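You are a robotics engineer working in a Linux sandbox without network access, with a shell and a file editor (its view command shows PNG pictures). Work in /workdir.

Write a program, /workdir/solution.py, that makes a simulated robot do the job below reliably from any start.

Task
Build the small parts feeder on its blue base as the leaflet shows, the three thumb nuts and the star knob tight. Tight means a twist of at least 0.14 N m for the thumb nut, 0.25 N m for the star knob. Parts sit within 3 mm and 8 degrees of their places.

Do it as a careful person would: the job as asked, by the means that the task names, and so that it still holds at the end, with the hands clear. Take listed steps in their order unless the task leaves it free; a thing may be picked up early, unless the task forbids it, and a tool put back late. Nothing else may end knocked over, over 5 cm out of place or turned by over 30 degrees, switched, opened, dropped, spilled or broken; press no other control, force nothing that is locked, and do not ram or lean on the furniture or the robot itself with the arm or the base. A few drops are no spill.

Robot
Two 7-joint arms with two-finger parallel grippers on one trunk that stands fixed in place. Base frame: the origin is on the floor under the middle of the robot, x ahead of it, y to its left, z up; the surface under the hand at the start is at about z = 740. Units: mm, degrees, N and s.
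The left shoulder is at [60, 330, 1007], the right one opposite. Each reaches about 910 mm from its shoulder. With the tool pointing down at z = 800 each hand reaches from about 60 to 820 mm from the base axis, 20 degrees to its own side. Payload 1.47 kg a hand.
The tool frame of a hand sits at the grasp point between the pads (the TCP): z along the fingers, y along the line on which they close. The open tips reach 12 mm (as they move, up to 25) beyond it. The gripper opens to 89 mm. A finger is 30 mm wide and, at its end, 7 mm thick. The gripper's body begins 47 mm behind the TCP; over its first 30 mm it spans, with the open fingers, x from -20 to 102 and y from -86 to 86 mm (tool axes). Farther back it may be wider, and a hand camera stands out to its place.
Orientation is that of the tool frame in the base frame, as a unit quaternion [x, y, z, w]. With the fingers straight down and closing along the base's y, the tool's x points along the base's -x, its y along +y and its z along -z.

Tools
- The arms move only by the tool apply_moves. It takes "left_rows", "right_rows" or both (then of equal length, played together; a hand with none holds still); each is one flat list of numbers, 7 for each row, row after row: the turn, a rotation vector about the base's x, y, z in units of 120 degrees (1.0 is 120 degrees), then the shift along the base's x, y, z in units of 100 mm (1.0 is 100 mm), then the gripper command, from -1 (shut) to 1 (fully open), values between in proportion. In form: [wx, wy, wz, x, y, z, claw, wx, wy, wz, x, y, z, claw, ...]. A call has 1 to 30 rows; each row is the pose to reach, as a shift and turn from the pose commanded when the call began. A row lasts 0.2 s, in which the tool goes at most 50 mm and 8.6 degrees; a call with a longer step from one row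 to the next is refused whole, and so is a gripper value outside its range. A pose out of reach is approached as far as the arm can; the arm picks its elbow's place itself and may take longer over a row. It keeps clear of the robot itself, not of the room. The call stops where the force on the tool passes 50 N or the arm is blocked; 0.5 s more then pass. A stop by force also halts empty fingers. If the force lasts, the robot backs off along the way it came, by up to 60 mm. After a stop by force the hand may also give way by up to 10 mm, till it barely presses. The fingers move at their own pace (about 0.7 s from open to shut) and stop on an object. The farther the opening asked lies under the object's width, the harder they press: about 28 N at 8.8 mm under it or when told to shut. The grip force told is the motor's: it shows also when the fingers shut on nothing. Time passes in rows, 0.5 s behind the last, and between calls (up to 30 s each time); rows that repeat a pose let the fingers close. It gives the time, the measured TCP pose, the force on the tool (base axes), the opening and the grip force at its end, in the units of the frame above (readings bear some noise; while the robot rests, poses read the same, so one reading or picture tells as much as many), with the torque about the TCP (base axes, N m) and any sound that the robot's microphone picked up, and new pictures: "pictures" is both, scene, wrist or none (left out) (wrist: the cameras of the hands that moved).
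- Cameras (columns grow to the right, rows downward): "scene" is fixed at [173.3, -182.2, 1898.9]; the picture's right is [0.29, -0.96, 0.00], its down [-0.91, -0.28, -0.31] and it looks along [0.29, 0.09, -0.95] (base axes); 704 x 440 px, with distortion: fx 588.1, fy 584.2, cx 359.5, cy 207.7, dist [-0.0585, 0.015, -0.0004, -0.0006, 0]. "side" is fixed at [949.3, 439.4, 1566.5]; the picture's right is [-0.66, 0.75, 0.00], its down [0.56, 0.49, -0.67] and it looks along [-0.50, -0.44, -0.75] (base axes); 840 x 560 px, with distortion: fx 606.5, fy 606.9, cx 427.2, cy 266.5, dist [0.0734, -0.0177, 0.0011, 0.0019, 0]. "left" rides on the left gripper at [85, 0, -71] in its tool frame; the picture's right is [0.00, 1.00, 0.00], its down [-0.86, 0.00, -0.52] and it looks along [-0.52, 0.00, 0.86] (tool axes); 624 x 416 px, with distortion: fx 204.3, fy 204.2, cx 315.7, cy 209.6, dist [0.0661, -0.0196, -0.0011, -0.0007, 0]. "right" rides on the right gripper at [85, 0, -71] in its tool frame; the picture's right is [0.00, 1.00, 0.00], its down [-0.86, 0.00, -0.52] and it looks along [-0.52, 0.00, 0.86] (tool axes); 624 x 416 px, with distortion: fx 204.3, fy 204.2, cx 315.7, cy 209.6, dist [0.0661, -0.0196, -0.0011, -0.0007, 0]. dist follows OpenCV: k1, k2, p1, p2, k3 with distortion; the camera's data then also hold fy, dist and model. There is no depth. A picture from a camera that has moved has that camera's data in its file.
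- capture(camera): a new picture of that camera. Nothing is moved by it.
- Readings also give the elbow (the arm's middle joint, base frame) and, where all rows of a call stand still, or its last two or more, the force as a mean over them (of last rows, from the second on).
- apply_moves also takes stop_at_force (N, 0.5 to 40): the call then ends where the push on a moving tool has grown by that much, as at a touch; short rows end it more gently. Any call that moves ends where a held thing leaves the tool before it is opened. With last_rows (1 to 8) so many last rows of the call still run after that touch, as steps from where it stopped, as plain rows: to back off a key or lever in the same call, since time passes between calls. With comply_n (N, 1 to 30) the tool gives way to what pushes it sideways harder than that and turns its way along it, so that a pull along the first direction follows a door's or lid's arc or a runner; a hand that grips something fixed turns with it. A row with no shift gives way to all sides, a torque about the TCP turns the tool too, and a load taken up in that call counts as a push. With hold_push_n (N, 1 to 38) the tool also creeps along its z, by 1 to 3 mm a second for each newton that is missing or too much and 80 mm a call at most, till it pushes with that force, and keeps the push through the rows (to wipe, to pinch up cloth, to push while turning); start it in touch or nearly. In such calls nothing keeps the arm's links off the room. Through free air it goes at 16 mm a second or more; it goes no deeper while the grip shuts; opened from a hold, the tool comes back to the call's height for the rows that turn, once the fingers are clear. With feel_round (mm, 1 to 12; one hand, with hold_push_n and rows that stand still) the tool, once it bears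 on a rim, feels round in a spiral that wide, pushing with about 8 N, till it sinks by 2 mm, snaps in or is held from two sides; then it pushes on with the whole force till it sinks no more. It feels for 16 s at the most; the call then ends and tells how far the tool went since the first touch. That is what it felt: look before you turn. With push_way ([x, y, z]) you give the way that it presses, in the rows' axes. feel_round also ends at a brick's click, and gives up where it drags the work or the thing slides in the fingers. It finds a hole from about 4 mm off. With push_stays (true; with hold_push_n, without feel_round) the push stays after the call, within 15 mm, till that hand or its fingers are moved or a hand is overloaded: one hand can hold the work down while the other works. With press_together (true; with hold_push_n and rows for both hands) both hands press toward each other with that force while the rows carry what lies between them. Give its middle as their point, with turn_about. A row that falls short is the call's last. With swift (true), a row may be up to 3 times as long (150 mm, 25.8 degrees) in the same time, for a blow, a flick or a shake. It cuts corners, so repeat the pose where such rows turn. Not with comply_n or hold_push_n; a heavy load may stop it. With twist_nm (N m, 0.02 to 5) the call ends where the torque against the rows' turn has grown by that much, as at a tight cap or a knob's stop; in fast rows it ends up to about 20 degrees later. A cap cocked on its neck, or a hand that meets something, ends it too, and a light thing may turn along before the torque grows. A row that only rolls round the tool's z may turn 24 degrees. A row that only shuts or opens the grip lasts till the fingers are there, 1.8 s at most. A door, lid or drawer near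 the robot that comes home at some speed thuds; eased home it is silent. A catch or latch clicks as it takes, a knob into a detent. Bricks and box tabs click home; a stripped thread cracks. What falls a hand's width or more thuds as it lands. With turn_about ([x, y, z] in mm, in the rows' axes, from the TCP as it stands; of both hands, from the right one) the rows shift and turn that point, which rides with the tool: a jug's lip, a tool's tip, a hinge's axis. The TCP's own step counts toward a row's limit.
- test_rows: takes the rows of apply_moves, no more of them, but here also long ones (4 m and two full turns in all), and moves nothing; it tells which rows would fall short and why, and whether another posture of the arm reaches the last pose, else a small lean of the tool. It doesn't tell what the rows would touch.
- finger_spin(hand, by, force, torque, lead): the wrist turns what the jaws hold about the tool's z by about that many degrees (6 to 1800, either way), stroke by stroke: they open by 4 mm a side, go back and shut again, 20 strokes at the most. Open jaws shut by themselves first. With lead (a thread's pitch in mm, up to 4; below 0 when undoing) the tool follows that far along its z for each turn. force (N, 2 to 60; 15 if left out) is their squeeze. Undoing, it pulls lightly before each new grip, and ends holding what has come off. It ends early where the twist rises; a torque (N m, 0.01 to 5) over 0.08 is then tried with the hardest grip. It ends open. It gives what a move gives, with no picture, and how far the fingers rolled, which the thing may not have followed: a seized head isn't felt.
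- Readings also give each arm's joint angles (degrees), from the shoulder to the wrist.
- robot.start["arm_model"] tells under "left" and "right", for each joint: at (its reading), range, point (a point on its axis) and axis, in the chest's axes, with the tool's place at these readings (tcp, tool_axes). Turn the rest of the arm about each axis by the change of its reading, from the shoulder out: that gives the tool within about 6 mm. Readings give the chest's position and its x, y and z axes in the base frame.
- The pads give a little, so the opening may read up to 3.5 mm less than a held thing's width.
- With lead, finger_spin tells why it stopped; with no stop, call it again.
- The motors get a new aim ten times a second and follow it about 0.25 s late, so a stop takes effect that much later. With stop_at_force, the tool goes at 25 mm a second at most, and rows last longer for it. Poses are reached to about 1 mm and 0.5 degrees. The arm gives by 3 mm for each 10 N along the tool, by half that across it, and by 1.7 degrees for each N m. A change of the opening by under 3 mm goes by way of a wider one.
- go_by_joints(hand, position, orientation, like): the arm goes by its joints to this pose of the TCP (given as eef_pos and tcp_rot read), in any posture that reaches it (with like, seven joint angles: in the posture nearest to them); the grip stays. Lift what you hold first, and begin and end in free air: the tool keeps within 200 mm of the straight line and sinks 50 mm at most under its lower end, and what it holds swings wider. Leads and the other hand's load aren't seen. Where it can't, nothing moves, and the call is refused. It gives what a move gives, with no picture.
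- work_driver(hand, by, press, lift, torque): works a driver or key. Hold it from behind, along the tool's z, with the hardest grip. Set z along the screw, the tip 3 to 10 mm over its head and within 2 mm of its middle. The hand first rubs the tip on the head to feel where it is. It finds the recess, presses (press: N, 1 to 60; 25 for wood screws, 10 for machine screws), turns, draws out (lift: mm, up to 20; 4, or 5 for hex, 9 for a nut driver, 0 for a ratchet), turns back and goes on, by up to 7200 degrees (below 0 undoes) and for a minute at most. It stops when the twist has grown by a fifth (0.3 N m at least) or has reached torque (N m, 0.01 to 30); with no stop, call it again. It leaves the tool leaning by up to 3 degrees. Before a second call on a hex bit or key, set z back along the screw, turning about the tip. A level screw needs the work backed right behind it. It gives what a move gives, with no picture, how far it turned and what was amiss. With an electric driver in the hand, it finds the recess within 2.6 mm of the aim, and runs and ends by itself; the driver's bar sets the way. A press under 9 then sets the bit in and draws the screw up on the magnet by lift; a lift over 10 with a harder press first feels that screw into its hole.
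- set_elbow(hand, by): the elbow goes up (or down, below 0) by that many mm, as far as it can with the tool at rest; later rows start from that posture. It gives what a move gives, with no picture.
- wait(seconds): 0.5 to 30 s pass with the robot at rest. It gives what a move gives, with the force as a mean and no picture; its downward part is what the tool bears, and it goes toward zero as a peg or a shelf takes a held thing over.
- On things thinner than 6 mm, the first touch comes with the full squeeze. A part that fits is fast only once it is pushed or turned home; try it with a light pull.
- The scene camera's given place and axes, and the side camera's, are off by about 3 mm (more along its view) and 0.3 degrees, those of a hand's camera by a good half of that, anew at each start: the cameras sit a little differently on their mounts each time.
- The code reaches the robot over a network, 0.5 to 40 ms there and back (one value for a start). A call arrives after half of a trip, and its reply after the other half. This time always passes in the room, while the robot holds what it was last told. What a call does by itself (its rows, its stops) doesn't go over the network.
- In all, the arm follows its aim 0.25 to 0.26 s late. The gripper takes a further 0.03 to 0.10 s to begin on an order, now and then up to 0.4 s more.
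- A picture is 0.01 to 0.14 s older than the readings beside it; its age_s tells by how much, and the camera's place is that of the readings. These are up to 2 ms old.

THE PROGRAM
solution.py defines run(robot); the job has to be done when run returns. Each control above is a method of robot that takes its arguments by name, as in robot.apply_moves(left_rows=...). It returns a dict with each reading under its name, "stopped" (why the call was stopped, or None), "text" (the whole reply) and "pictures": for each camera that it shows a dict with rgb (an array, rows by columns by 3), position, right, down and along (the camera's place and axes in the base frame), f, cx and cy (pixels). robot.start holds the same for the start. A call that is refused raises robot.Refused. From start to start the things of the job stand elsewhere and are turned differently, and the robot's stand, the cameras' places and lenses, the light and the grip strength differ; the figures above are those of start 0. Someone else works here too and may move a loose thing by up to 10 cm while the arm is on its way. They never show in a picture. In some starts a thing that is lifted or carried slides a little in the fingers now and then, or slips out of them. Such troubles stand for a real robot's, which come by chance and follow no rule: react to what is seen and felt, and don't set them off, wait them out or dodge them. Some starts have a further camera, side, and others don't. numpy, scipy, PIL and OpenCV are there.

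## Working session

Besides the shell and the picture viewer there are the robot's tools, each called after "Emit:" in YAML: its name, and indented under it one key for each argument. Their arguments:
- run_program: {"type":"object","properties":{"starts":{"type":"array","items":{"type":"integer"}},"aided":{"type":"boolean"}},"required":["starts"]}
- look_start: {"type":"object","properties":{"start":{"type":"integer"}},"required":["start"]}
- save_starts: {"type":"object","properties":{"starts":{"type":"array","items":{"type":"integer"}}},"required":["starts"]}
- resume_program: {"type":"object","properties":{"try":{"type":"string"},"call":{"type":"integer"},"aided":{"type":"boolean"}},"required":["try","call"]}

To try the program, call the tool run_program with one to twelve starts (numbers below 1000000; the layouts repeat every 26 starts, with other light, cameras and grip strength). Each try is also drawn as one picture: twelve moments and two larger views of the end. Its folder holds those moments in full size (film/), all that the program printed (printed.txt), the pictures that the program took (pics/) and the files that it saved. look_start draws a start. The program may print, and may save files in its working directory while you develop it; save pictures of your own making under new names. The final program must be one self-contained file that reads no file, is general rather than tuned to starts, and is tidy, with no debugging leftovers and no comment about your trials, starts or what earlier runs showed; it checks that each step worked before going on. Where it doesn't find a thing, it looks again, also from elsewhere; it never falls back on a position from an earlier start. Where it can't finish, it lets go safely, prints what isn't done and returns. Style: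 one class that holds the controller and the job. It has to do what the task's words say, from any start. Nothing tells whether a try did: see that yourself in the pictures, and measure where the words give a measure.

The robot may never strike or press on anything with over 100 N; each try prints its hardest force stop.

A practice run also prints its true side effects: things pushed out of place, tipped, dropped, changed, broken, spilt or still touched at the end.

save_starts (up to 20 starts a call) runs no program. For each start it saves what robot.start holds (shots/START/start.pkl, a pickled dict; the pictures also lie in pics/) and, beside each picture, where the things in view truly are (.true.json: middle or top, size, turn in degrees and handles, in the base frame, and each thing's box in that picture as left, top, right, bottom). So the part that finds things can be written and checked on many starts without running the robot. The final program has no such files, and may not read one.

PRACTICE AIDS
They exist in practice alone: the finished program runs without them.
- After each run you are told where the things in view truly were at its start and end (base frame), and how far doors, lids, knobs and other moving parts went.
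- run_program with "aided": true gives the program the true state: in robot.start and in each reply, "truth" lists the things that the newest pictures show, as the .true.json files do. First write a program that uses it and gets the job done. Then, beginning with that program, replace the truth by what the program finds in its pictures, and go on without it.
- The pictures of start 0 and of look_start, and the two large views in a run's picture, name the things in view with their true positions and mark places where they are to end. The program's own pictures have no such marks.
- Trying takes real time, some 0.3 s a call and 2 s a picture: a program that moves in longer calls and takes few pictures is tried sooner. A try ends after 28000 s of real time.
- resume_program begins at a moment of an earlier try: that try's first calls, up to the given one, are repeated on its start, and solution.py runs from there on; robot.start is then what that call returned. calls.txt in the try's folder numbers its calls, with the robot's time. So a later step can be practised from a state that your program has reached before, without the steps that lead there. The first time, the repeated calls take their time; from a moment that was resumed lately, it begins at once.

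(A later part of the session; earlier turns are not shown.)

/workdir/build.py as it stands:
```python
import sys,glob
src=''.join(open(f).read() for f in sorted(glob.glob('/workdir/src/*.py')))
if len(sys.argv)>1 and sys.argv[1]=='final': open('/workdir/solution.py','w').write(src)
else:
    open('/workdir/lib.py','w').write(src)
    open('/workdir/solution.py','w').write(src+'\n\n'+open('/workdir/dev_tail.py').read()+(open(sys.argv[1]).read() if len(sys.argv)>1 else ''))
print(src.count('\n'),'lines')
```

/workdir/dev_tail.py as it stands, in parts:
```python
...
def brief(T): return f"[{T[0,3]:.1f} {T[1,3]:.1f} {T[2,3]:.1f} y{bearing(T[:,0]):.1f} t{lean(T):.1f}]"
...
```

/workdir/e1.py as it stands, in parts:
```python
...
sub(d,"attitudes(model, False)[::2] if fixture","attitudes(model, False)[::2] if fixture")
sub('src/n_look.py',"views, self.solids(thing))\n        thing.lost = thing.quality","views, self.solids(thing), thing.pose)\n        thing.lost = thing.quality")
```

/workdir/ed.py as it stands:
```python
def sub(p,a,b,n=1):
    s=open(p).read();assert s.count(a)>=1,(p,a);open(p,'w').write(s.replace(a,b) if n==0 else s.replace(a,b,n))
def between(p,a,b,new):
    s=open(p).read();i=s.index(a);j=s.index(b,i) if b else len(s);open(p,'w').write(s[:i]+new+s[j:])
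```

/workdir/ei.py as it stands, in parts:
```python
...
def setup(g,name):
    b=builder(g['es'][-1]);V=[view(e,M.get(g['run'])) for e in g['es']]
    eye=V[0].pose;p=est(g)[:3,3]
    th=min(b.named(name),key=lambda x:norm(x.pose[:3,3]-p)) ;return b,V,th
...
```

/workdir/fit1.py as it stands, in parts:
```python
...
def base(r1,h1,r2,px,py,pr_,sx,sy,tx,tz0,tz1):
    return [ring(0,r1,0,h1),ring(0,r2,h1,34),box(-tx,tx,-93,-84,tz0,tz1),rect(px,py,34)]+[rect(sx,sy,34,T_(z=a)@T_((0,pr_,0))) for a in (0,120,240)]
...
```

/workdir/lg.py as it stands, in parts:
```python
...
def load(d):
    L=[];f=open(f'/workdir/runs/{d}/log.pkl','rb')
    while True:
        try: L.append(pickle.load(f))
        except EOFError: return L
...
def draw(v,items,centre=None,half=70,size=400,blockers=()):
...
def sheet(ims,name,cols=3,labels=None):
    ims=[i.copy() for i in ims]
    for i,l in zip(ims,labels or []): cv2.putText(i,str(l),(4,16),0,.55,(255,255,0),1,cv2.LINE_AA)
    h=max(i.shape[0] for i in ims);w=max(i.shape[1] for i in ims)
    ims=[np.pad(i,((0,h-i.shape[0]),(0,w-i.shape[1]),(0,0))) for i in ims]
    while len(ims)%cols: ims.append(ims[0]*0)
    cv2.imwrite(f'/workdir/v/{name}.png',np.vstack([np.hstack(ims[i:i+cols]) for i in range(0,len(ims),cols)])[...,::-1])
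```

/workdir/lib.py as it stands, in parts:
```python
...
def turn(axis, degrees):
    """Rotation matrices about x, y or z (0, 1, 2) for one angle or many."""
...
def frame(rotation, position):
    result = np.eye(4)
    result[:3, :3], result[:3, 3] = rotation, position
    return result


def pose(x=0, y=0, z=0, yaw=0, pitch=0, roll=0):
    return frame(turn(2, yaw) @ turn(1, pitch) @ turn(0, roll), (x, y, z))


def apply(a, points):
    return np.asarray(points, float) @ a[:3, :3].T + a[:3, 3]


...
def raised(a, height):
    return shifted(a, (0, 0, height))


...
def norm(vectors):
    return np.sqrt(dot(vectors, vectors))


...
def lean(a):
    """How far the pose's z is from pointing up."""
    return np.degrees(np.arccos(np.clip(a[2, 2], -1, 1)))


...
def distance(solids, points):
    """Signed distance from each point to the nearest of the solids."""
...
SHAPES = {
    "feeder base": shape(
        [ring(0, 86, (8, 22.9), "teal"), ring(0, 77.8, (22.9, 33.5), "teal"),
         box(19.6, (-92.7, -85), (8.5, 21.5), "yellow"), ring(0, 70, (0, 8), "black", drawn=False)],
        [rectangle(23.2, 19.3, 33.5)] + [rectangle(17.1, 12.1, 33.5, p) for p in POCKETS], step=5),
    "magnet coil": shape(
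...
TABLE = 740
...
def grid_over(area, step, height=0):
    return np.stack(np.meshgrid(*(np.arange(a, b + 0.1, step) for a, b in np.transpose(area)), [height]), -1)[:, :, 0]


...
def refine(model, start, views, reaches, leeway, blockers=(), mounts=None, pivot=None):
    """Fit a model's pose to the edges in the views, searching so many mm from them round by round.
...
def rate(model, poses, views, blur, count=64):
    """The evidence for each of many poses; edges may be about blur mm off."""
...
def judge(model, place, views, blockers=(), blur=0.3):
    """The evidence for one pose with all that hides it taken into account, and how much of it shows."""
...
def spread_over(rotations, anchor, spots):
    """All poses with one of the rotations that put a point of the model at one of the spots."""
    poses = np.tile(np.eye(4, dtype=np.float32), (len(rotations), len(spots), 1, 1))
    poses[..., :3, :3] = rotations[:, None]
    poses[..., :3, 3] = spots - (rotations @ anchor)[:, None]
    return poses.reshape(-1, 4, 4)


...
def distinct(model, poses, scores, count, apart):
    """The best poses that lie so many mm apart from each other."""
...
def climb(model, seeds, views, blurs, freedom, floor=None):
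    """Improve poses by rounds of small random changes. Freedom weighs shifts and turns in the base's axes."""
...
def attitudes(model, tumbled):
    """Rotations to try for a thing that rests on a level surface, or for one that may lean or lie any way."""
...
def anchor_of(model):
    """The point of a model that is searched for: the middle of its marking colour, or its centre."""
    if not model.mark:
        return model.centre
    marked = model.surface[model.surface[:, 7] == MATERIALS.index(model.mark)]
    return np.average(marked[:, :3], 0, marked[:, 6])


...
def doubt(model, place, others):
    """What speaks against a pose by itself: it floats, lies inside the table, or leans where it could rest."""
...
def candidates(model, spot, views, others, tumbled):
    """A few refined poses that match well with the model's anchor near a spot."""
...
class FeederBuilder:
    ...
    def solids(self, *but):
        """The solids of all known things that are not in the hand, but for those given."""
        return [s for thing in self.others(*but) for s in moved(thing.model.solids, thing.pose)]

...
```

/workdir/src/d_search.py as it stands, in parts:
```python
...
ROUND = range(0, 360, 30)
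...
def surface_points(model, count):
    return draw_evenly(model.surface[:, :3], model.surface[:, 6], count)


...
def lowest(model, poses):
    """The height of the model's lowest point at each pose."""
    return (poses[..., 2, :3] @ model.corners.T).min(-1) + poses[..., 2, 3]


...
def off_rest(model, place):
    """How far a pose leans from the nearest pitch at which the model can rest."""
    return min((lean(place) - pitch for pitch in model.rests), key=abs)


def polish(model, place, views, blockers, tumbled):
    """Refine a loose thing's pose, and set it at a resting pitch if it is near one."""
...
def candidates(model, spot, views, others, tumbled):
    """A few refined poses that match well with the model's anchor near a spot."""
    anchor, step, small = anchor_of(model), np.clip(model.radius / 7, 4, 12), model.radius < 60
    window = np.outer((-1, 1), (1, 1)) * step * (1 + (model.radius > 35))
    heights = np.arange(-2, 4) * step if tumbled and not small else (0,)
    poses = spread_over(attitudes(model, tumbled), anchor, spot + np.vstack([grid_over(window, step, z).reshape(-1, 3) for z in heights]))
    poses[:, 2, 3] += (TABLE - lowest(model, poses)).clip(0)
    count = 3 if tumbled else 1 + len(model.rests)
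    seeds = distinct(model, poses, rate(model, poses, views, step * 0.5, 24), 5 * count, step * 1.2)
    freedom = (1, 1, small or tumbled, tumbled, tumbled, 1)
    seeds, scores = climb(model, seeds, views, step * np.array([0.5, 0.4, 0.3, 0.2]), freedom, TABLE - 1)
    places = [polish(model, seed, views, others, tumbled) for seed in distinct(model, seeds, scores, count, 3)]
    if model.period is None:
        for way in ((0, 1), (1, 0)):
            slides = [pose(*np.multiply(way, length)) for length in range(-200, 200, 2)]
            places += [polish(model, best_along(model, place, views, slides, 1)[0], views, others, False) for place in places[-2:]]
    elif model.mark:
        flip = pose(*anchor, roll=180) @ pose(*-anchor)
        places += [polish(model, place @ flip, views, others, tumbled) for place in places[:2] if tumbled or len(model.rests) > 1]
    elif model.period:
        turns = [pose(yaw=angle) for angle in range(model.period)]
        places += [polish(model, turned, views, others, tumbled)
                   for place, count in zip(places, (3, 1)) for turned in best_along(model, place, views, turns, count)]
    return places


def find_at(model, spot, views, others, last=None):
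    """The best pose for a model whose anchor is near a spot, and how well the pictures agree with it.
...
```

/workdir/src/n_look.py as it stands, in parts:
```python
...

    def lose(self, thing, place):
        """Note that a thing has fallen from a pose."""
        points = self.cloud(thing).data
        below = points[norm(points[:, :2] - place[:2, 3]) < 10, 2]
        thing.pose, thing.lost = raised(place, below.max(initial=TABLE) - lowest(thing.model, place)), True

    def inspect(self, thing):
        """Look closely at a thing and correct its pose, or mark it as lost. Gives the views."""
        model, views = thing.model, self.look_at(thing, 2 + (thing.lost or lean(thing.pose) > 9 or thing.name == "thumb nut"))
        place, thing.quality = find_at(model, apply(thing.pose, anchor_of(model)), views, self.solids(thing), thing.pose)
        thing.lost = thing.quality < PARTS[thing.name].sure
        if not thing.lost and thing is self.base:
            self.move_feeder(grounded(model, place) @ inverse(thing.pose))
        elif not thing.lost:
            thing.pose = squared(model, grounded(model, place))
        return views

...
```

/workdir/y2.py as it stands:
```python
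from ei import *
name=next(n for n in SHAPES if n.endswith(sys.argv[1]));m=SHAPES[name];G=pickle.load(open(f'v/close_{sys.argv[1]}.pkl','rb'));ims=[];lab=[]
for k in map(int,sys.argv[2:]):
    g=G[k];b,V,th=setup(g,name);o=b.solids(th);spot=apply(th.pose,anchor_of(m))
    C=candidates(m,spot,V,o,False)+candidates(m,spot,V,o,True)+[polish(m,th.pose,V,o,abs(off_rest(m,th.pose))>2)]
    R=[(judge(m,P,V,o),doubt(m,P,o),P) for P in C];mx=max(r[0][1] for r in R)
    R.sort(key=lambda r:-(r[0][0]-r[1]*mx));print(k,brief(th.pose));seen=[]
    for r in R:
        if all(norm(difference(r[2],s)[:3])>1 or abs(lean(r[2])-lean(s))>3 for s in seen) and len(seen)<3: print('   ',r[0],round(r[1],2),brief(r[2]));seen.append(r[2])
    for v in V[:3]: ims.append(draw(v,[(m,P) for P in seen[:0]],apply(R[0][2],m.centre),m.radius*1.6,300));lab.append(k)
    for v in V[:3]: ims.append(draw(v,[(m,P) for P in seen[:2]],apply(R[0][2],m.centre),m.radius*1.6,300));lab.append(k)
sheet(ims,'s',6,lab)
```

View /workdir/v/s.png

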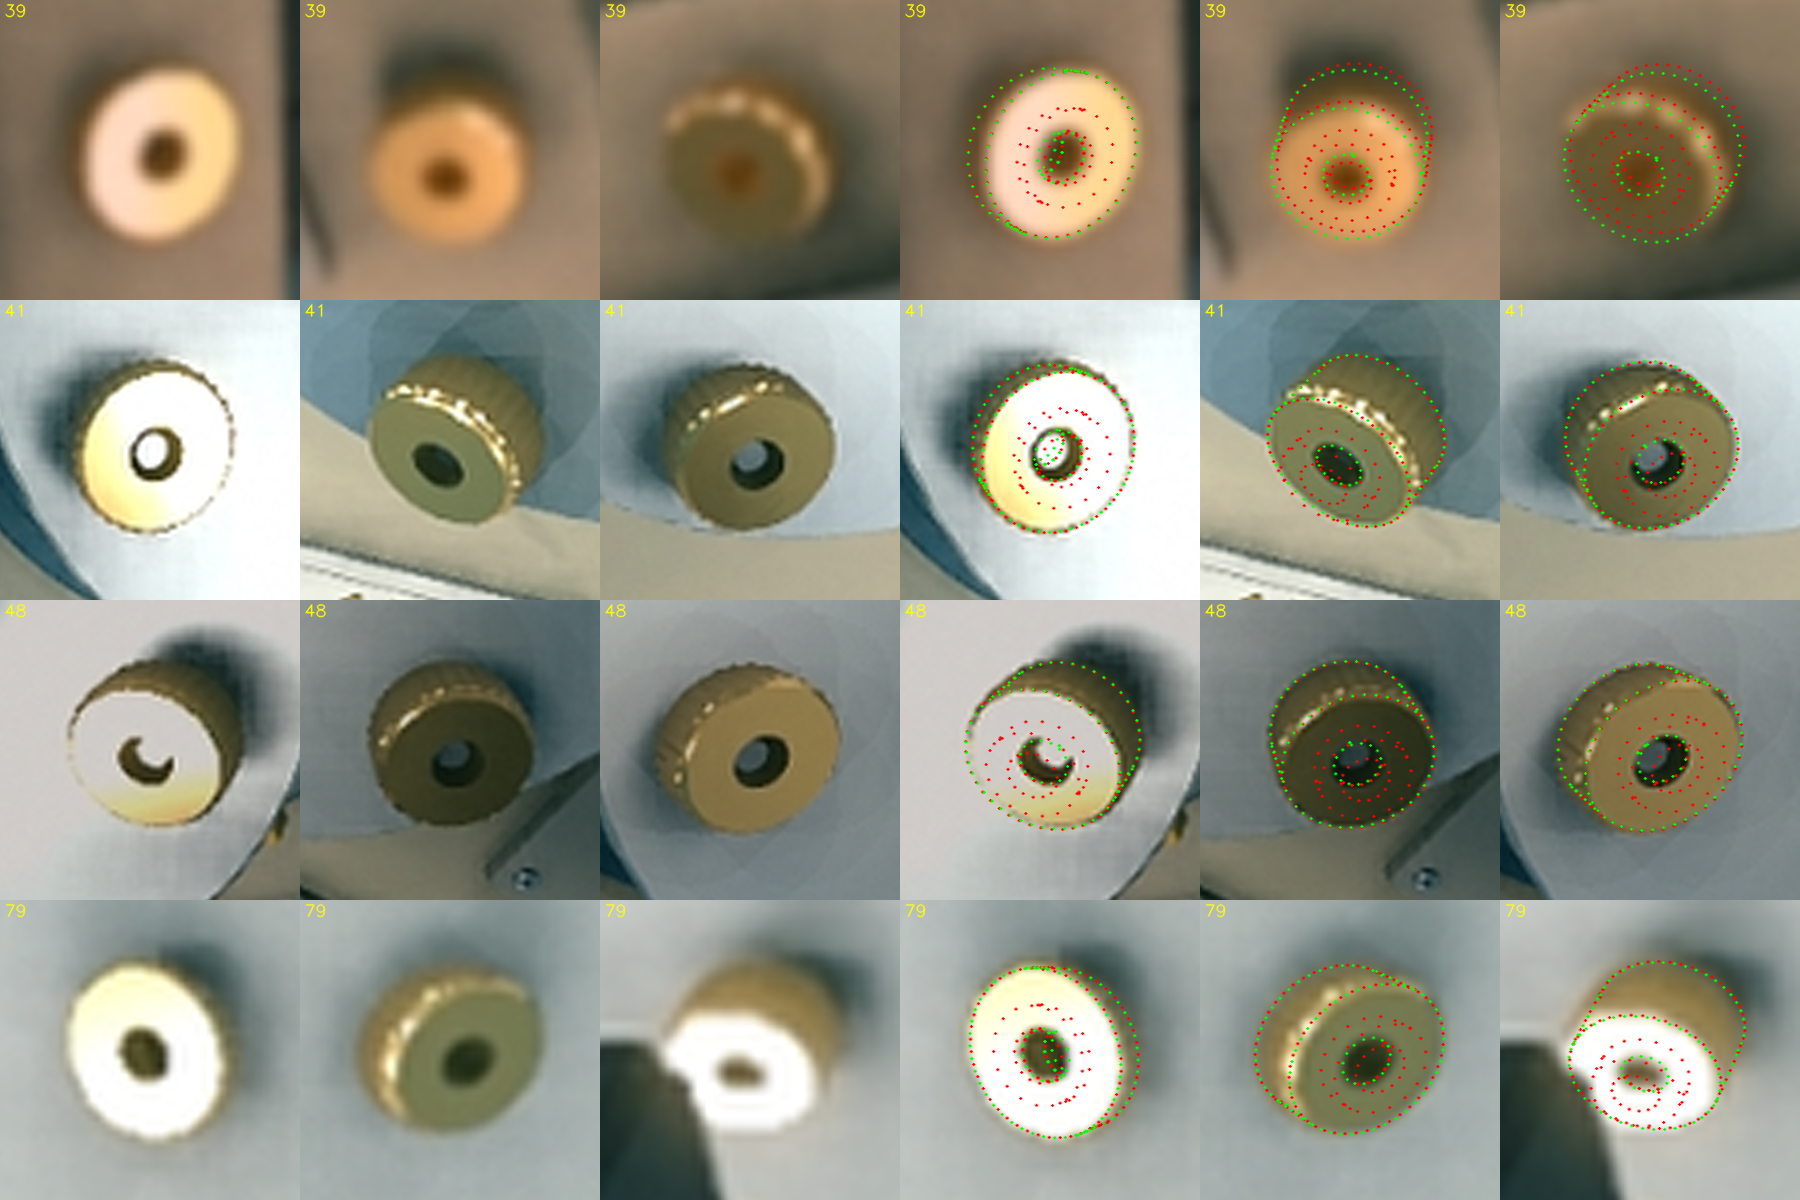

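```bash
cd /workdir && export OMP_NUM_THREADS=1 OPENBLAS_NUM_THREADS=1 && cat > y3.py <<'E'
from ei import *
import lib
name='thumb nut';m=SHAPES[name];G=pickle.load(open('v/close_nut.pkl','rb'));out={0:[],180:[]}
for k,g in enumerate(G):
    b,V,th=setup(g,name);o=b.solids(th);spot=apply(th.pose,anchor_of(m))
    C=candidates(m,spot,V,o,False)
    T=[t for e in g['es'] for t in e['r'].get('truth') or [] if t['name'].endswith(name)];t=min(T,key=lambda t:norm(spot-t['centre']))
    if t['tilt'] not in(0,180) or norm(spot-t['centre'])>10: continue
    row=[k,t['centre'][2],len(V)]
    for ch in(.12,.25,.4):
        lib.CHANCE_EDGE=ch;R=np.array([[*judge(m,P,V,o),doubt(m,P,o),lean(P)] for P in C]);s=R[:,0]/R[:,1].max()-R[:,2]
        row.append(s[R[:,3]>170].max(initial=-9)-s[R[:,3]<10].max(initial=-9))
    lib.CHANCE_EDGE=.12;out[t['tilt']].append(row)
a=np.array(out[0]);print(len(a));print(a[np.argsort(-a[:,3])[:12]]);print(np.array(out[180]))
E
python3 y3.py
```

```text
54
[[ 48.   848.     3.     0.2    0.07  -0.07]
 [ 41.   848.     3.     0.12  -0.01  -0.15]
 [ 79.   755.     3.     0.01  -0.11  -0.26]
 [ 39.   747.     3.     0.    -0.11  -0.25]
 [ 69.   755.     3.    -0.    -0.13  -0.27]
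 [ 67.   755.     3.    -0.01  -0.13  -0.28]
 [ 75.   755.     3.    -0.02  -0.15  -0.3 ]
 [ 53.   747.     3.    -0.03  -0.15  -0.29]
 [ 72.   755.     3.    -0.06  -0.18  -0.32]
 [ 25.   747.     3.    -0.06  -0.18  -0.32]
 [ 55.   848.     3.    -0.09  -0.22  -0.36]
 [ 70.   755.     3.    -0.11  -0.23  -0.37]]
[[  4.   748.     3.     0.44   0.32   0.18]
 [  5.   748.     3.     0.13   0.01  -0.12]
 [  8.   748.     3.     0.21   0.1   -0.04]
 [  9.   748.     3.     0.15   0.04  -0.09]
 [ 17.   748.     3.     0.47   0.36   0.24]
 [ 26.   748.     3.     0.34   0.23   0.1 ]
 [ 43.   756.     3.     0.14   0.02  -0.12]
 [ 45.   756.     3.     0.14   0.03  -0.11]]
```

```bash
cd /workdir && export OMP_NUM_THREADS=1 OPENBLAS_NUM_THREADS=1 && python3 - <<'E'
from ed import *
between('src/d_search.py','def doubt(','def candidates(','''def floating(model, place, others):
    """How far a pose lies above the table or the broad solid that would bear it, or below that; 5 mm at the most."""
    points = apply(place, model.corners)
    low, drops = points[:, 2].min(), np.linspace(-5, 5, 41)
    feet = points[points[:, 2] < low + 1.5] - drops[:, None, None] * (0, 0, 1)
    inside = distance([s for s in others if s.size[1] > 5], feet.reshape(-1, 3)).reshape(len(drops), -1) < 0
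    borne = (inside.mean(1) > 0.25) | (low - drops < TABLE) | (drops == 5)
    return 0 if borne[0] and low > TABLE + 9 else drops[borne.argmax()]


def doubt(model, place, others):
    """What speaks against a pose by itself: it floats, is sunk into its ground, or leans where it could rest."""
    leaning = (abs(off_rest(model, place)) > 2) * (0.05 if len(model.rests) == 1 else 0.25)
    return (max(abs(floating(model, place, others)) - 0.7, 0) * 1.6 / model.radius + leaning
            + (lean(place) > 120) * (0.1 if model.period else 0.05))


''')
E
python3 build.py; (python3 y3.py > o1.txt &  python3 ei.py bowl > o2.txt; wait); cat o1.txt o2.txt
```

```text
1889 lines
54
[[ 39.   747.     3.    -0.16  -0.27  -0.41]
 [ 75.   755.     3.    -0.23  -0.37  -0.52]
 [ 25.   747.     3.    -0.26  -0.37  -0.51]
 [ 53.   747.     3.    -0.26  -0.38  -0.52]
 [ 73.   755.     3.    -0.26  -0.38  -0.52]
 [ 82.   755.     3.    -0.26  -0.38  -0.51]
 [ 54.   755.     3.    -0.27  -0.38  -0.52]
 [ 48.   848.     3.    -0.31  -0.44  -0.59]
 [ 86.   755.     3.    -0.31  -0.44  -0.57]
 [ 69.   755.     3.    -0.32  -0.44  -0.59]
 [ 79.   755.     3.    -0.33  -0.46  -0.61]
 [ 41.   848.     3.    -0.34  -0.46  -0.6 ]]
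[[  4.   748.     3.     0.6    0.49   0.35]
 [  5.   748.     3.     0.09  -0.03  -0.17]
 [  8.   748.     3.     0.3    0.18   0.05]
 [  9.   748.     3.     0.14   0.02  -0.1 ]
 [ 17.   748.     3.     0.55   0.44   0.31]
 [ 26.   748.     3.     0.47   0.35   0.22]
 [ 43.   756.     3.     0.46   0.34   0.2 ]
 [ 45.   756.     3.     0.44   0.31   0.18]]
   14 start7 q0.68 [518.4 -25.2 863.9 y-88.0 t2.2] [ 1.3 -0.  -6.3] truth t 11 y -88.0 from 42
   15 start7 q0.66 [502.1 -27.0 841.4 y138.5 t0.2] [ -9.3   9.4 -28.5] truth t 11 y -88.0 from 31
   16 start7 q0.69 [502.0 -30.6 840.0 y-88.3 t0.1] [-14.9  -4.5 -29.9] truth t 11 y -88.0 from 29
   17 start7 q0.82 [499.3 -28.0 840.1 y-80.9 t0.1] [  5.8   0.4 -27.9] truth t 12 y -81.0 from 36
   18 start7 q0.77 [502.9 -33.7 840.8 y-149.4 t0.1] [  0.    7.8 -28.2] truth t 9 y -83.0 from 29
   19 start7 q0.71 [501.1 -31.0 848.1 y-88.4 t16.2] [  0.2  -0.7 -22.3] truth t 9 y -81.0 from 27
   20 start7 q0.74 [504.6 -34.6 868.2 y-83.1 t4.4] [ 4.4  2.4 -0. ] truth t 11 y -80.0 from 31
   21 start7 q0.74 [501.8 -23.3 865.8 y-79.6 t9.3] [-1.  -0.6 -5.2] truth t 8 y -79.0 from 31
   22 start7 q0.72 [503.0 -21.8 842.2 y83.7 t0.1] [  8.5  12.5 -25.8] truth t 0 y -86.0 from 26
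   23 start7 q0.75 [490.5 -17.7 843.2 y-86.7 t0.3] [ -2.3   8.2 -24.7] truth t 11 y -90.0 from 33
   24 start7 q0.88 [501.4 -22.2 842.2 y-96.6 t0.2] [ -0.2  -6.3 -27.7] truth t 11 y -98.0 from 29
feeder bowl 35 mean [ 0.22 -0.17  0.17  0.14 -0.08] sd [0.37 0.27 0.17 0.1  0.35] q [1.17 1.31 1.38] 2.6s
```

```bash
cd /workdir && export OMP_NUM_THREADS=1 OPENBLAS_NUM_THREADS=1 && python3 y2.py nut 5 9 8 4
```

```text
5 [228.7 -50.9 756.9 y131.4 t161.6]
    [4.98 2.68] 0.05 [227.5 -49.6 754.6 y-25.5 t180.0]
    [4.63 2.65] 0.01 [227.7 -49.6 739.1 y-25.5 t0.0]
    [4.69 2.67] 0.3 [227.1 -50.7 756.1 y-141.7 t169.2]
9 [637.1 -412.1 755.9 y-136.3 t172.0]
    [5.24 2.77] 0.05 [637.0 -411.0 754.1 y157.6 t180.0]
    [5.11 2.78] 0.05 [637.3 -411.5 755.0 y-72.9 t180.0]
    [4.75 2.75] 0.01 [636.3 -410.6 739.1 y-13.8 t0.0]
8 [637.0 -412.1 755.7 y94.3 t173.3]
    [4.76 3.07] 0.05 [636.9 -411.2 755.1 y148.5 t180.0]
    [4.41 2.98] 0.24 [637.0 -411.6 737.3 y77.9 t0.0]
    [4.36 3.08] 0.31 [635.7 -410.9 755.6 y-178.2 t167.3]
4 [228.6 -50.2 755.8 y-45.6 t172.8]
    [4.47 2.43] 0.05 [227.9 -49.7 754.8 y-114.1 t180.0]
    [4.21 2.38] 0.3 [228.4 -50.8 756.3 y-15.8 t163.6]
    [3.37 2.2 ] 0.11 [220.5 -44.0 742.3 y-38.5 t43.0]
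```

View /workdir/v/s.png

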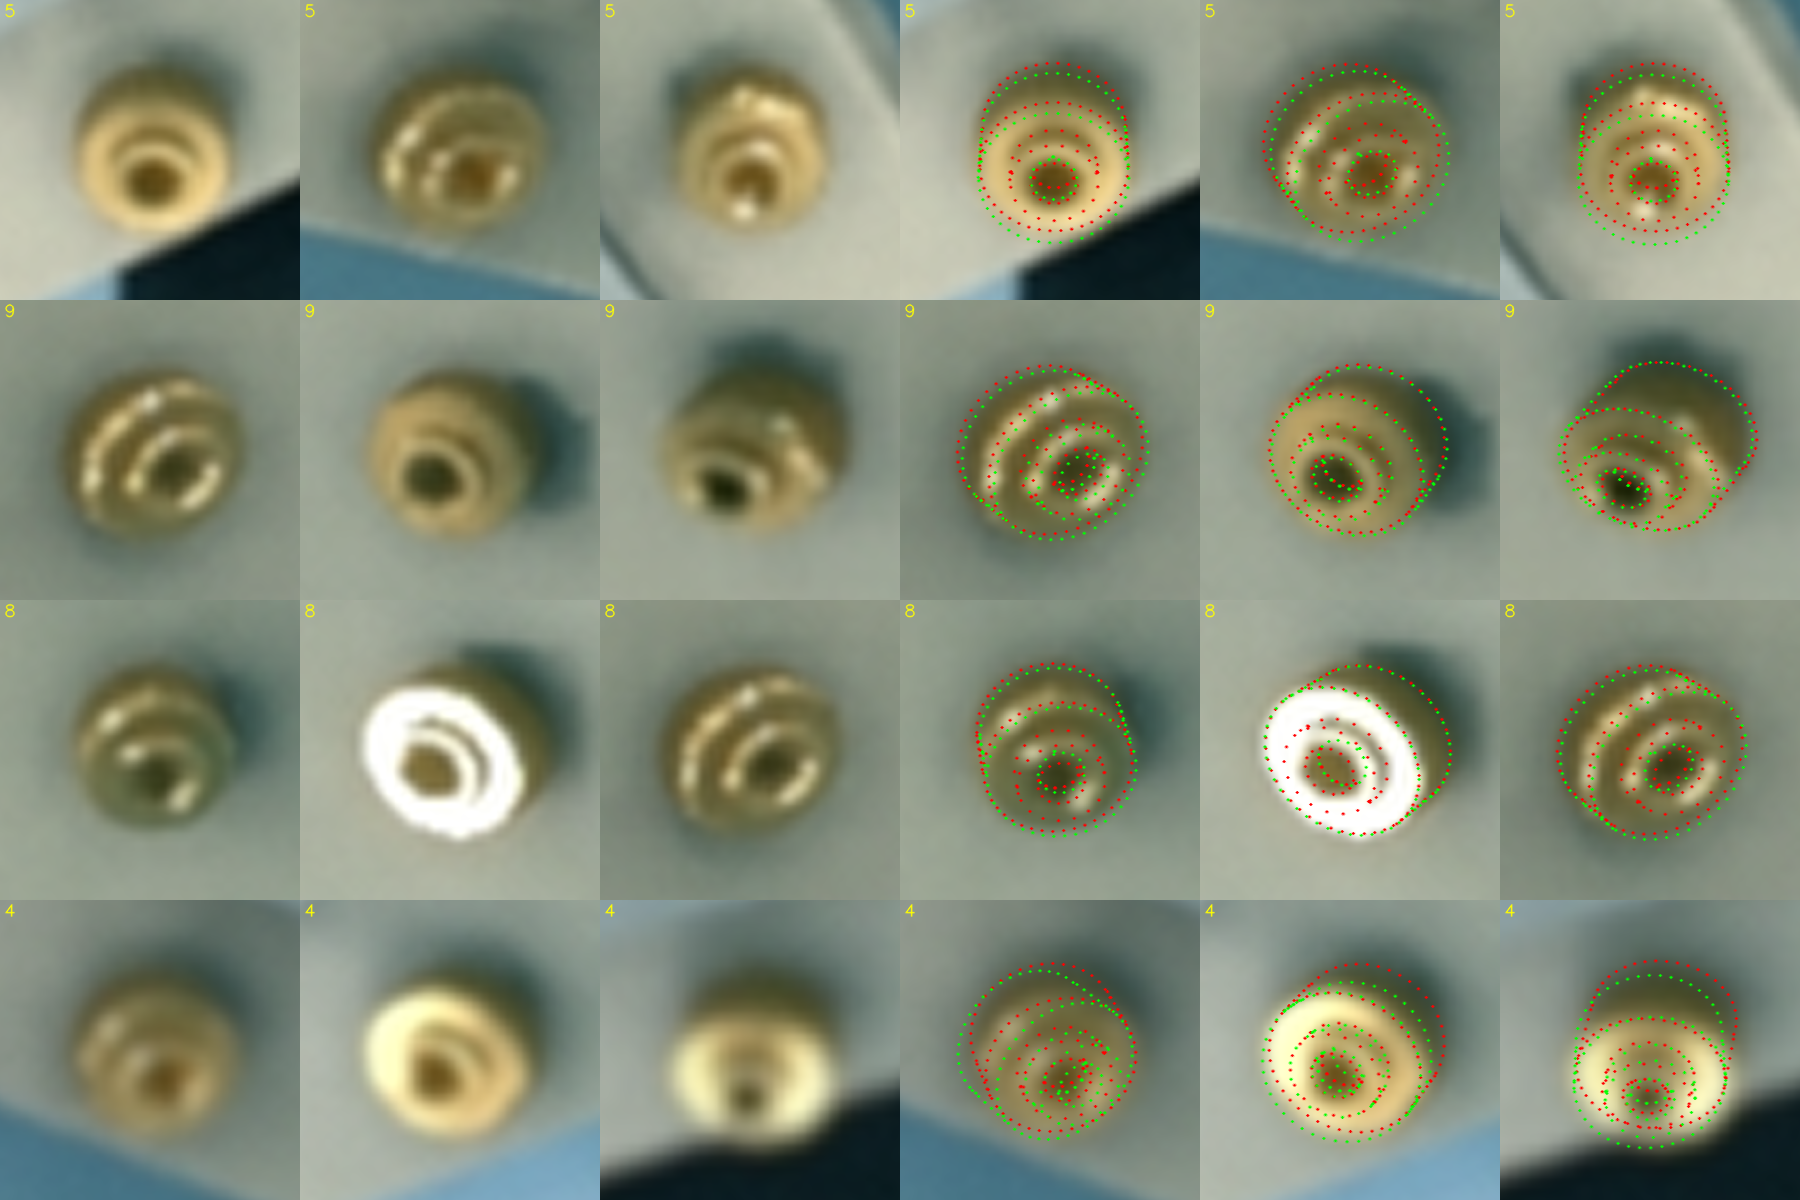

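```bash
cd /workdir && export OMP_NUM_THREADS=1 OPENBLAS_NUM_THREADS=1 && python3 - <<'E'
from ed import *
sub('src/d_search.py','''    return (max(abs(floating(model, place, others)) - 0.7, 0) * 1.6 / model.radius + leaning
            + (lean(place) > 120) * (0.1 if model.period else 0.05))
''','''    upside_down = 0.1 * (lean(place) > 120 and model.period > 0)
    return max(abs(floating(model, place, others)) - 0.7, 0) * 1.6 / model.radius + leaning + upside_down
''')
sub('src/d_search.py','heights = np.arange(-2, 4) * step if tumbled and not small else (0,)','heights = np.arange(-3, 3) * step if tumbled and not small else (0,)')
between('src/n_look.py','    def lose(','    def inspect(','''    def lose(self, thing, place):
        """Note that a thing has fallen from a pose, and where it would land."""
        points, others = surface_points(thing.model, 200), self.solids(thing)
        while lowest(thing.model, place) > TABLE + 2 and (distance(others, apply(place, points)) < 0).mean() < 0.02:
            place = raised(place, -3)
        thing.pose, thing.lost = place, True

''')
E
python3 build.py
cat > y4.py <<'E'
from ei import *
name='feeder bowl';m=SHAPES[name];G=pickle.load(open('v/close_bowl.pkl','rb'));ims=[];lab=[]
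for k in map(int,sys.argv[1:]):
    g=G[k];b,V,th=setup(g,name);o=b.solids(th)
    T=[t for e in g['es'] for t in e['r'].get('truth') or [] if t['name'].endswith(name)][0]
    b.lose(th,pose(*b.base.pose[:2,3],930,yaw=-88));c0=time.process_time()
    P,q=find_at(m,apply(th.pose,anchor_of(m)),V,o,th.pose);c1=time.process_time()-c0
    C=[]
    for d in ROUND:
        Rm=turn(2,d)@turn(1,T['tilt'])@turn(2,T['yaw']-d);Q=polish(m,frame(Rm,T['centre']-Rm@m.centre),V,o,True);C.append((judge(m,Q,V,o),Q))
    j,Q=max(C,key=lambda c:c[0][0])
    print(k,brief(th.pose),'found',brief(P),f'q{q:.2f} {c1:.1f}s',judge(m,P,V,o),'true',brief(Q),j,T['tilt'])
    for v in V[:2]: ims.append(draw(v,[(m,P),(m,Q)],P[:3,3]+(0,0,25),150,400));lab.append(k)
sheet(ims,'s',4,lab)
E
python3 y4.py 14 15 17 19 22 24
```

```text
1890 lines
14 [506.1 -27.1 864.0 y-88.0 t0.0] found [515.6 -26.7 864.4 y-86.2 t0.1] q0.76 4.3s [2.76 3.06] true [513.2 -26.8 869.7 y-88.0 t10.9] [4.62 3.23] 11
15 [506.1 -27.1 864.0 y-88.0 t0.0] found [518.1 -25.8 863.5 y-87.6 t0.1] q0.65 3.0s [3.27 4.31] true [513.2 -26.8 869.8 y-88.1 t11.0] [6.47 4.49] 11
17 [506.1 -27.1 864.0 y-88.0 t0.0] found [496.9 -28.5 863.0 y-81.5 t0.1] q0.69 2.5s [2.6  3.15] true [497.2 -28.0 870.1 y-80.7 t11.7] [4.89 3.48] 12
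19 [506.1 -27.1 864.0 y-88.0 t0.0] found [500.4 -32.7 864.2 y143.1 t0.2] q0.61 2.2s [2.37 3.2 ] true [503.4 -32.9 869.8 y-81.5 t9.6] [4.03 3.18] 9
22 [506.1 -27.1 864.0 y-88.0 t0.0] found [505.4 -26.3 866.6 y-85.9 t0.5] q1.08 1.9s [3.84 3.07] true [505.3 -27.3 868.0 y-86.1 t0.2] [4.71 3.11] 0
24 [506.1 -27.1 864.0 y-88.0 t0.0] found [501.7 -14.2 863.5 y-42.4 t0.1] q0.68 2.2s [2.41 2.96] true [502.9 -19.9 870.2 y-98.4 t10.6] [4.63 3.2 ] 11
```

View /workdir/v/s.png

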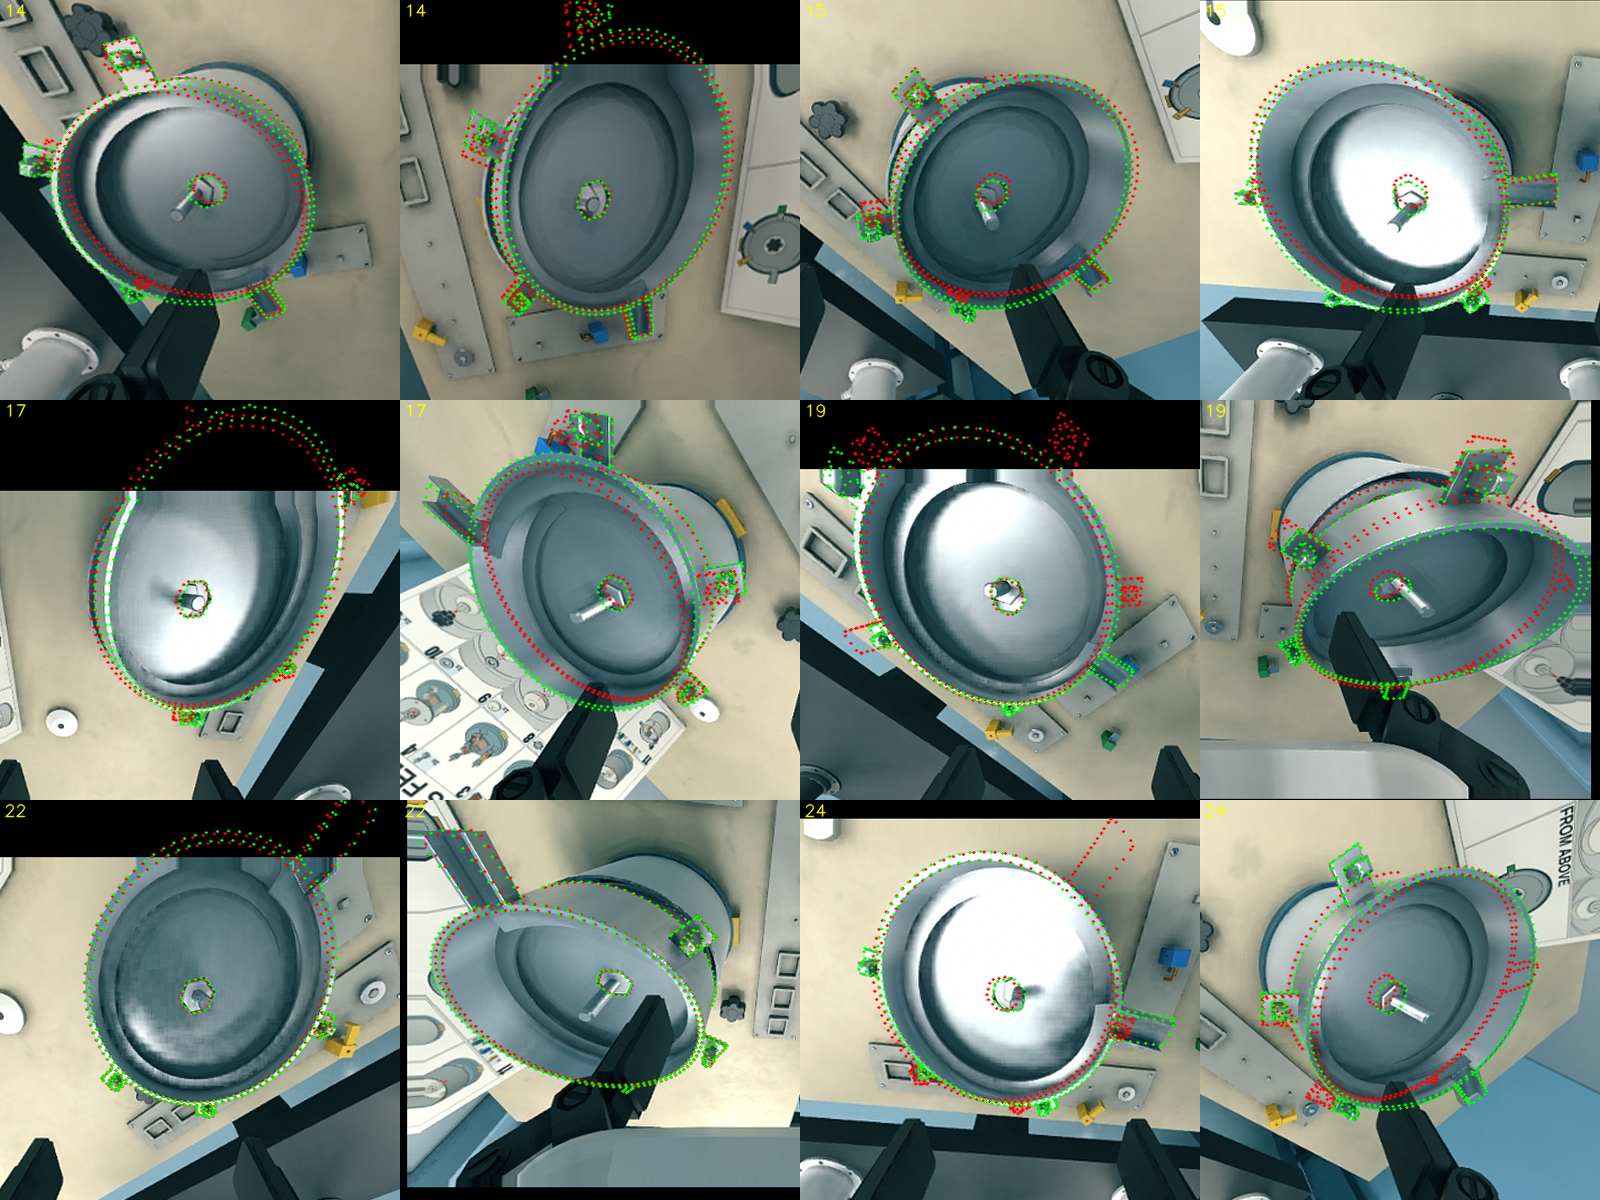

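```bash
cd /workdir && export OMP_NUM_THREADS=1 OPENBLAS_NUM_THREADS=1 && cat > y5.py <<'E'
from ei import *
import lib
name='feeder bowl';m=SHAPES[name];G=pickle.load(open('v/close_bowl.pkl','rb'))
for k in (14,15,17,19,22,24):
    g=G[k];b,V,th=setup(g,name);o=b.solids(th)
    T=[t for e in g['es'] for t in e['r'].get('truth') or [] if t['name'].endswith(name)][0]
    b.lose(th,pose(*b.base.pose[:2,3],930,yaw=-88));spot=apply(th.pose,m.centre);step=12
    window=np.outer((-1,1),(1,1))*step*2
    poses=spread_over(attitudes(m,True),m.centre,spot+np.vstack([grid_over(window,step,z).reshape(-1,3) for z in np.arange(-3,3)*step]))
    for blur in (6,4):
        sc=rate(m,poses,V,blur,24);seeds=distinct(m,poses,sc,15,14)
        print(k,blur,'seed dist',[round(norm(apply(s,m.centre)-T['centre'])) for s in seeds])
        for bl in ([6,4.8,3.6,2.4],[6,5,4,4,3,3,2,2,1.5]):
            c0=time.process_time();s2,sc=climb(m,seeds,V,bl,(1,1,1,1,1,1),TABLE-1);s3=distinct(m,s2,sc,4,3)
            out=[]
            for wide in ((),(8,6,5,4)):
                out.append([round(judge(m,polish(m,refine(m,s,V,wide,(8,8,8,15,15,.01),o),V,o,True),V,o)[0],1) for s in s3])
            print('    ',[round(norm(apply(s,m.centre)-T['centre'])) for s in s3],[round(lean(s)) for s in s3],np.array(out).tolist(),round(time.process_time()-c0,1))
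E
python3 y5.py
```

```text
14 6 seed dist [44, 6, 42, 18, 43, 42, 33, 43, 43, 42, 42, 45, 18, 21, 44]
     [47, 12, 5, 10] [17, 5, 5, 3] [[1.1, 2.4, 2.6, 2.7], [1.1, 2.5, 2.7, 2.7]] 1.6
     [2, 49, 10, 37] [8, 14, 8, 26] [[3.6, 0.9, 2.3, 1.2], [3.6, 1.0, 2.5, 1.2]] 1.7
14 4 seed dist [44, 6, 42, 18, 43, 42, 33, 43, 43, 42, 42, 45, 18, 21, 44]
     [47, 12, 5, 10] [17, 5, 5, 3] [[1.1, 2.4, 2.6, 2.7], [1.1, 2.5, 2.7, 2.7]] 1.6
     [2, 49, 10, 37] [8, 14, 8, 26] [[3.6, 0.9, 2.3, 1.2], [3.6, 1.0, 2.5, 1.2]] 1.6
15 6 seed dist [42, 42, 32, 43, 43, 45, 44, 45, 43, 30, 45, 6, 43, 43, 43]
     [41, 42, 44, 40] [17, 14, 16, 12] [[1.5, 1.4, 1.4, 1.7], [1.6, 1.6, 1.5, 1.7]] 1.8
     [41, 55, 42, 54] [18, 19, 10, 9] [[1.6, 0.6, 1.4, 1.2], [1.6, 0.9, 1.4, 1.2]] 1.8
15 4 seed dist [42, 32, 43, 42, 43, 49, 43, 45, 43, 6, 42, 34, 45, 43, 30]
     [41, 42, 44, 40] [17, 14, 16, 12] [[1.5, 1.4, 1.4, 1.7], [1.6, 1.6, 1.5, 1.7]] 1.6
     [41, 55, 42, 42] [18, 19, 16, 10] [[1.6, 0.6, 1.5, 1.4], [1.6, 0.9, 1.5, 1.4]] 1.7
17 6 seed dist [39, 31, 49, 47, 24, 49, 21, 37, 30, 49, 40, 42, 34, 31, 48]
     [33, 38, 48, 34] [3, 1, 1, 4] [[1.8, 1.2, 1.0, 1.8], [1.9, 1.3, 1.0, 1.7]] 1.3
     [44, 46, 35, 43] [7, 3, 5, 2] [[1.1, 1.0, 1.6, 1.1], [1.1, 1.1, 1.6, 1.2]] 1.2
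17 4 seed dist [31, 47, 24, 39, 31, 40, 42, 49, 34, 21, 48, 37, 49, 28, 20]
     [44, 32, 38, 34] [4, 9, 1, 4] [[1.1, 1.7, 1.2, 1.8], [1.1, 1.7, 1.3, 1.7]] 1.1
     [45, 29, 35, 33] [6, 5, 5, 8] [[1.1, 2.2, 1.6, 1.8], [1.1, 2.3, 1.6, 1.8]] 1.2
19 6 seed dist [30, 33, 46, 46, 43, 33, 28, 44, 30, 43, 45, 33, 43, 36, 41]
     [46, 40, 45, 46] [18, 16, 20, 2] [[1.0, 1.2, 1.0, 1.0], [1.0, 1.1, 1.1, 0.9]] 1.1
     [51, 47, 37, 45] [13, 19, 17, 19] [[0.5, 0.7, 1.2, 1.1], [0.8, 0.8, 1.2, 1.2]] 1.1
19 4 seed dist [42, 46, 33, 44, 30, 29, 43, 29, 41, 45, 41, 33, 43, 44, 45]
     [47, 37, 45, 46] [22, 16, 20, 2] [[0.8, 1.3, 1.0, 1.0], [0.8, 1.4, 1.1, 0.9]] 1.2
     [47, 54, 43, 36] [19, 15, 4, 14] [[0.9, 0.6, 1.1, 1.5], [1.1, 0.7, 1.1, 1.6]] 1.1
22 6 seed dist [40, 42, 24, 42, 44, 41, 42, 30, 47, 32, 42, 16, 30, 40, 40]
     [46, 59, 35, 39] [15, 14, 10, 16] [[1.0, 0.5, 1.2, 1.2], [1.0, 0.6, 1.2, 1.3]] 1.0
     [13, 43, 39, 57] [2, 18, 15, 16] [[3.8, 1.0, 1.2, 0.7], [3.9, 1.1, 1.2, 0.6]] 1.2
22 4 seed dist [42, 20, 40, 16, 42, 32, 43, 47, 48, 42, 41, 44, 24, 42, 47]
     [46, 40, 59, 13] [15, 14, 14, 3] [[1.0, 1.1, 0.5, 3.3], [1.0, 1.2, 0.6, 3.7]] 1.0
     [35, 13, 42, 38] [13, 1, 17, 5] [[1.3, 3.8, 1.1, 1.2], [1.5, 3.7, 1.2, 1.2]] 1.1
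24 6 seed dist [45, 30, 47, 47, 47, 30, 44, 33, 30, 14, 19, 33, 35, 45, 28]
     [39, 35, 37, 26] [6, 4, 5, 5] [[1.4, 1.8, 1.3, 2.2], [1.7, 1.8, 1.4, 2.2]] 1.1
     [38, 35, 34, 36] [6, 2, 7, 1] [[1.7, 2.0, 1.6, 1.8], [1.7, 1.7, 1.8, 1.7]] 1.3
24 4 seed dist [33, 45, 19, 44, 33, 30, 47, 47, 33, 45, 30, 42, 30, 33, 33]
     [37, 35, 38, 20] [5, 4, 10, 10] [[1.3, 1.8, 1.5, 2.1], [1.4, 1.8, 1.5, 2.2]] 1.1
     [30, 36, 35, 31] [1, 4, 2, 3] [[2.1, 1.8, 2.0, 2.1], [2.1, 1.7, 1.7, 2.2]] 1.4
```

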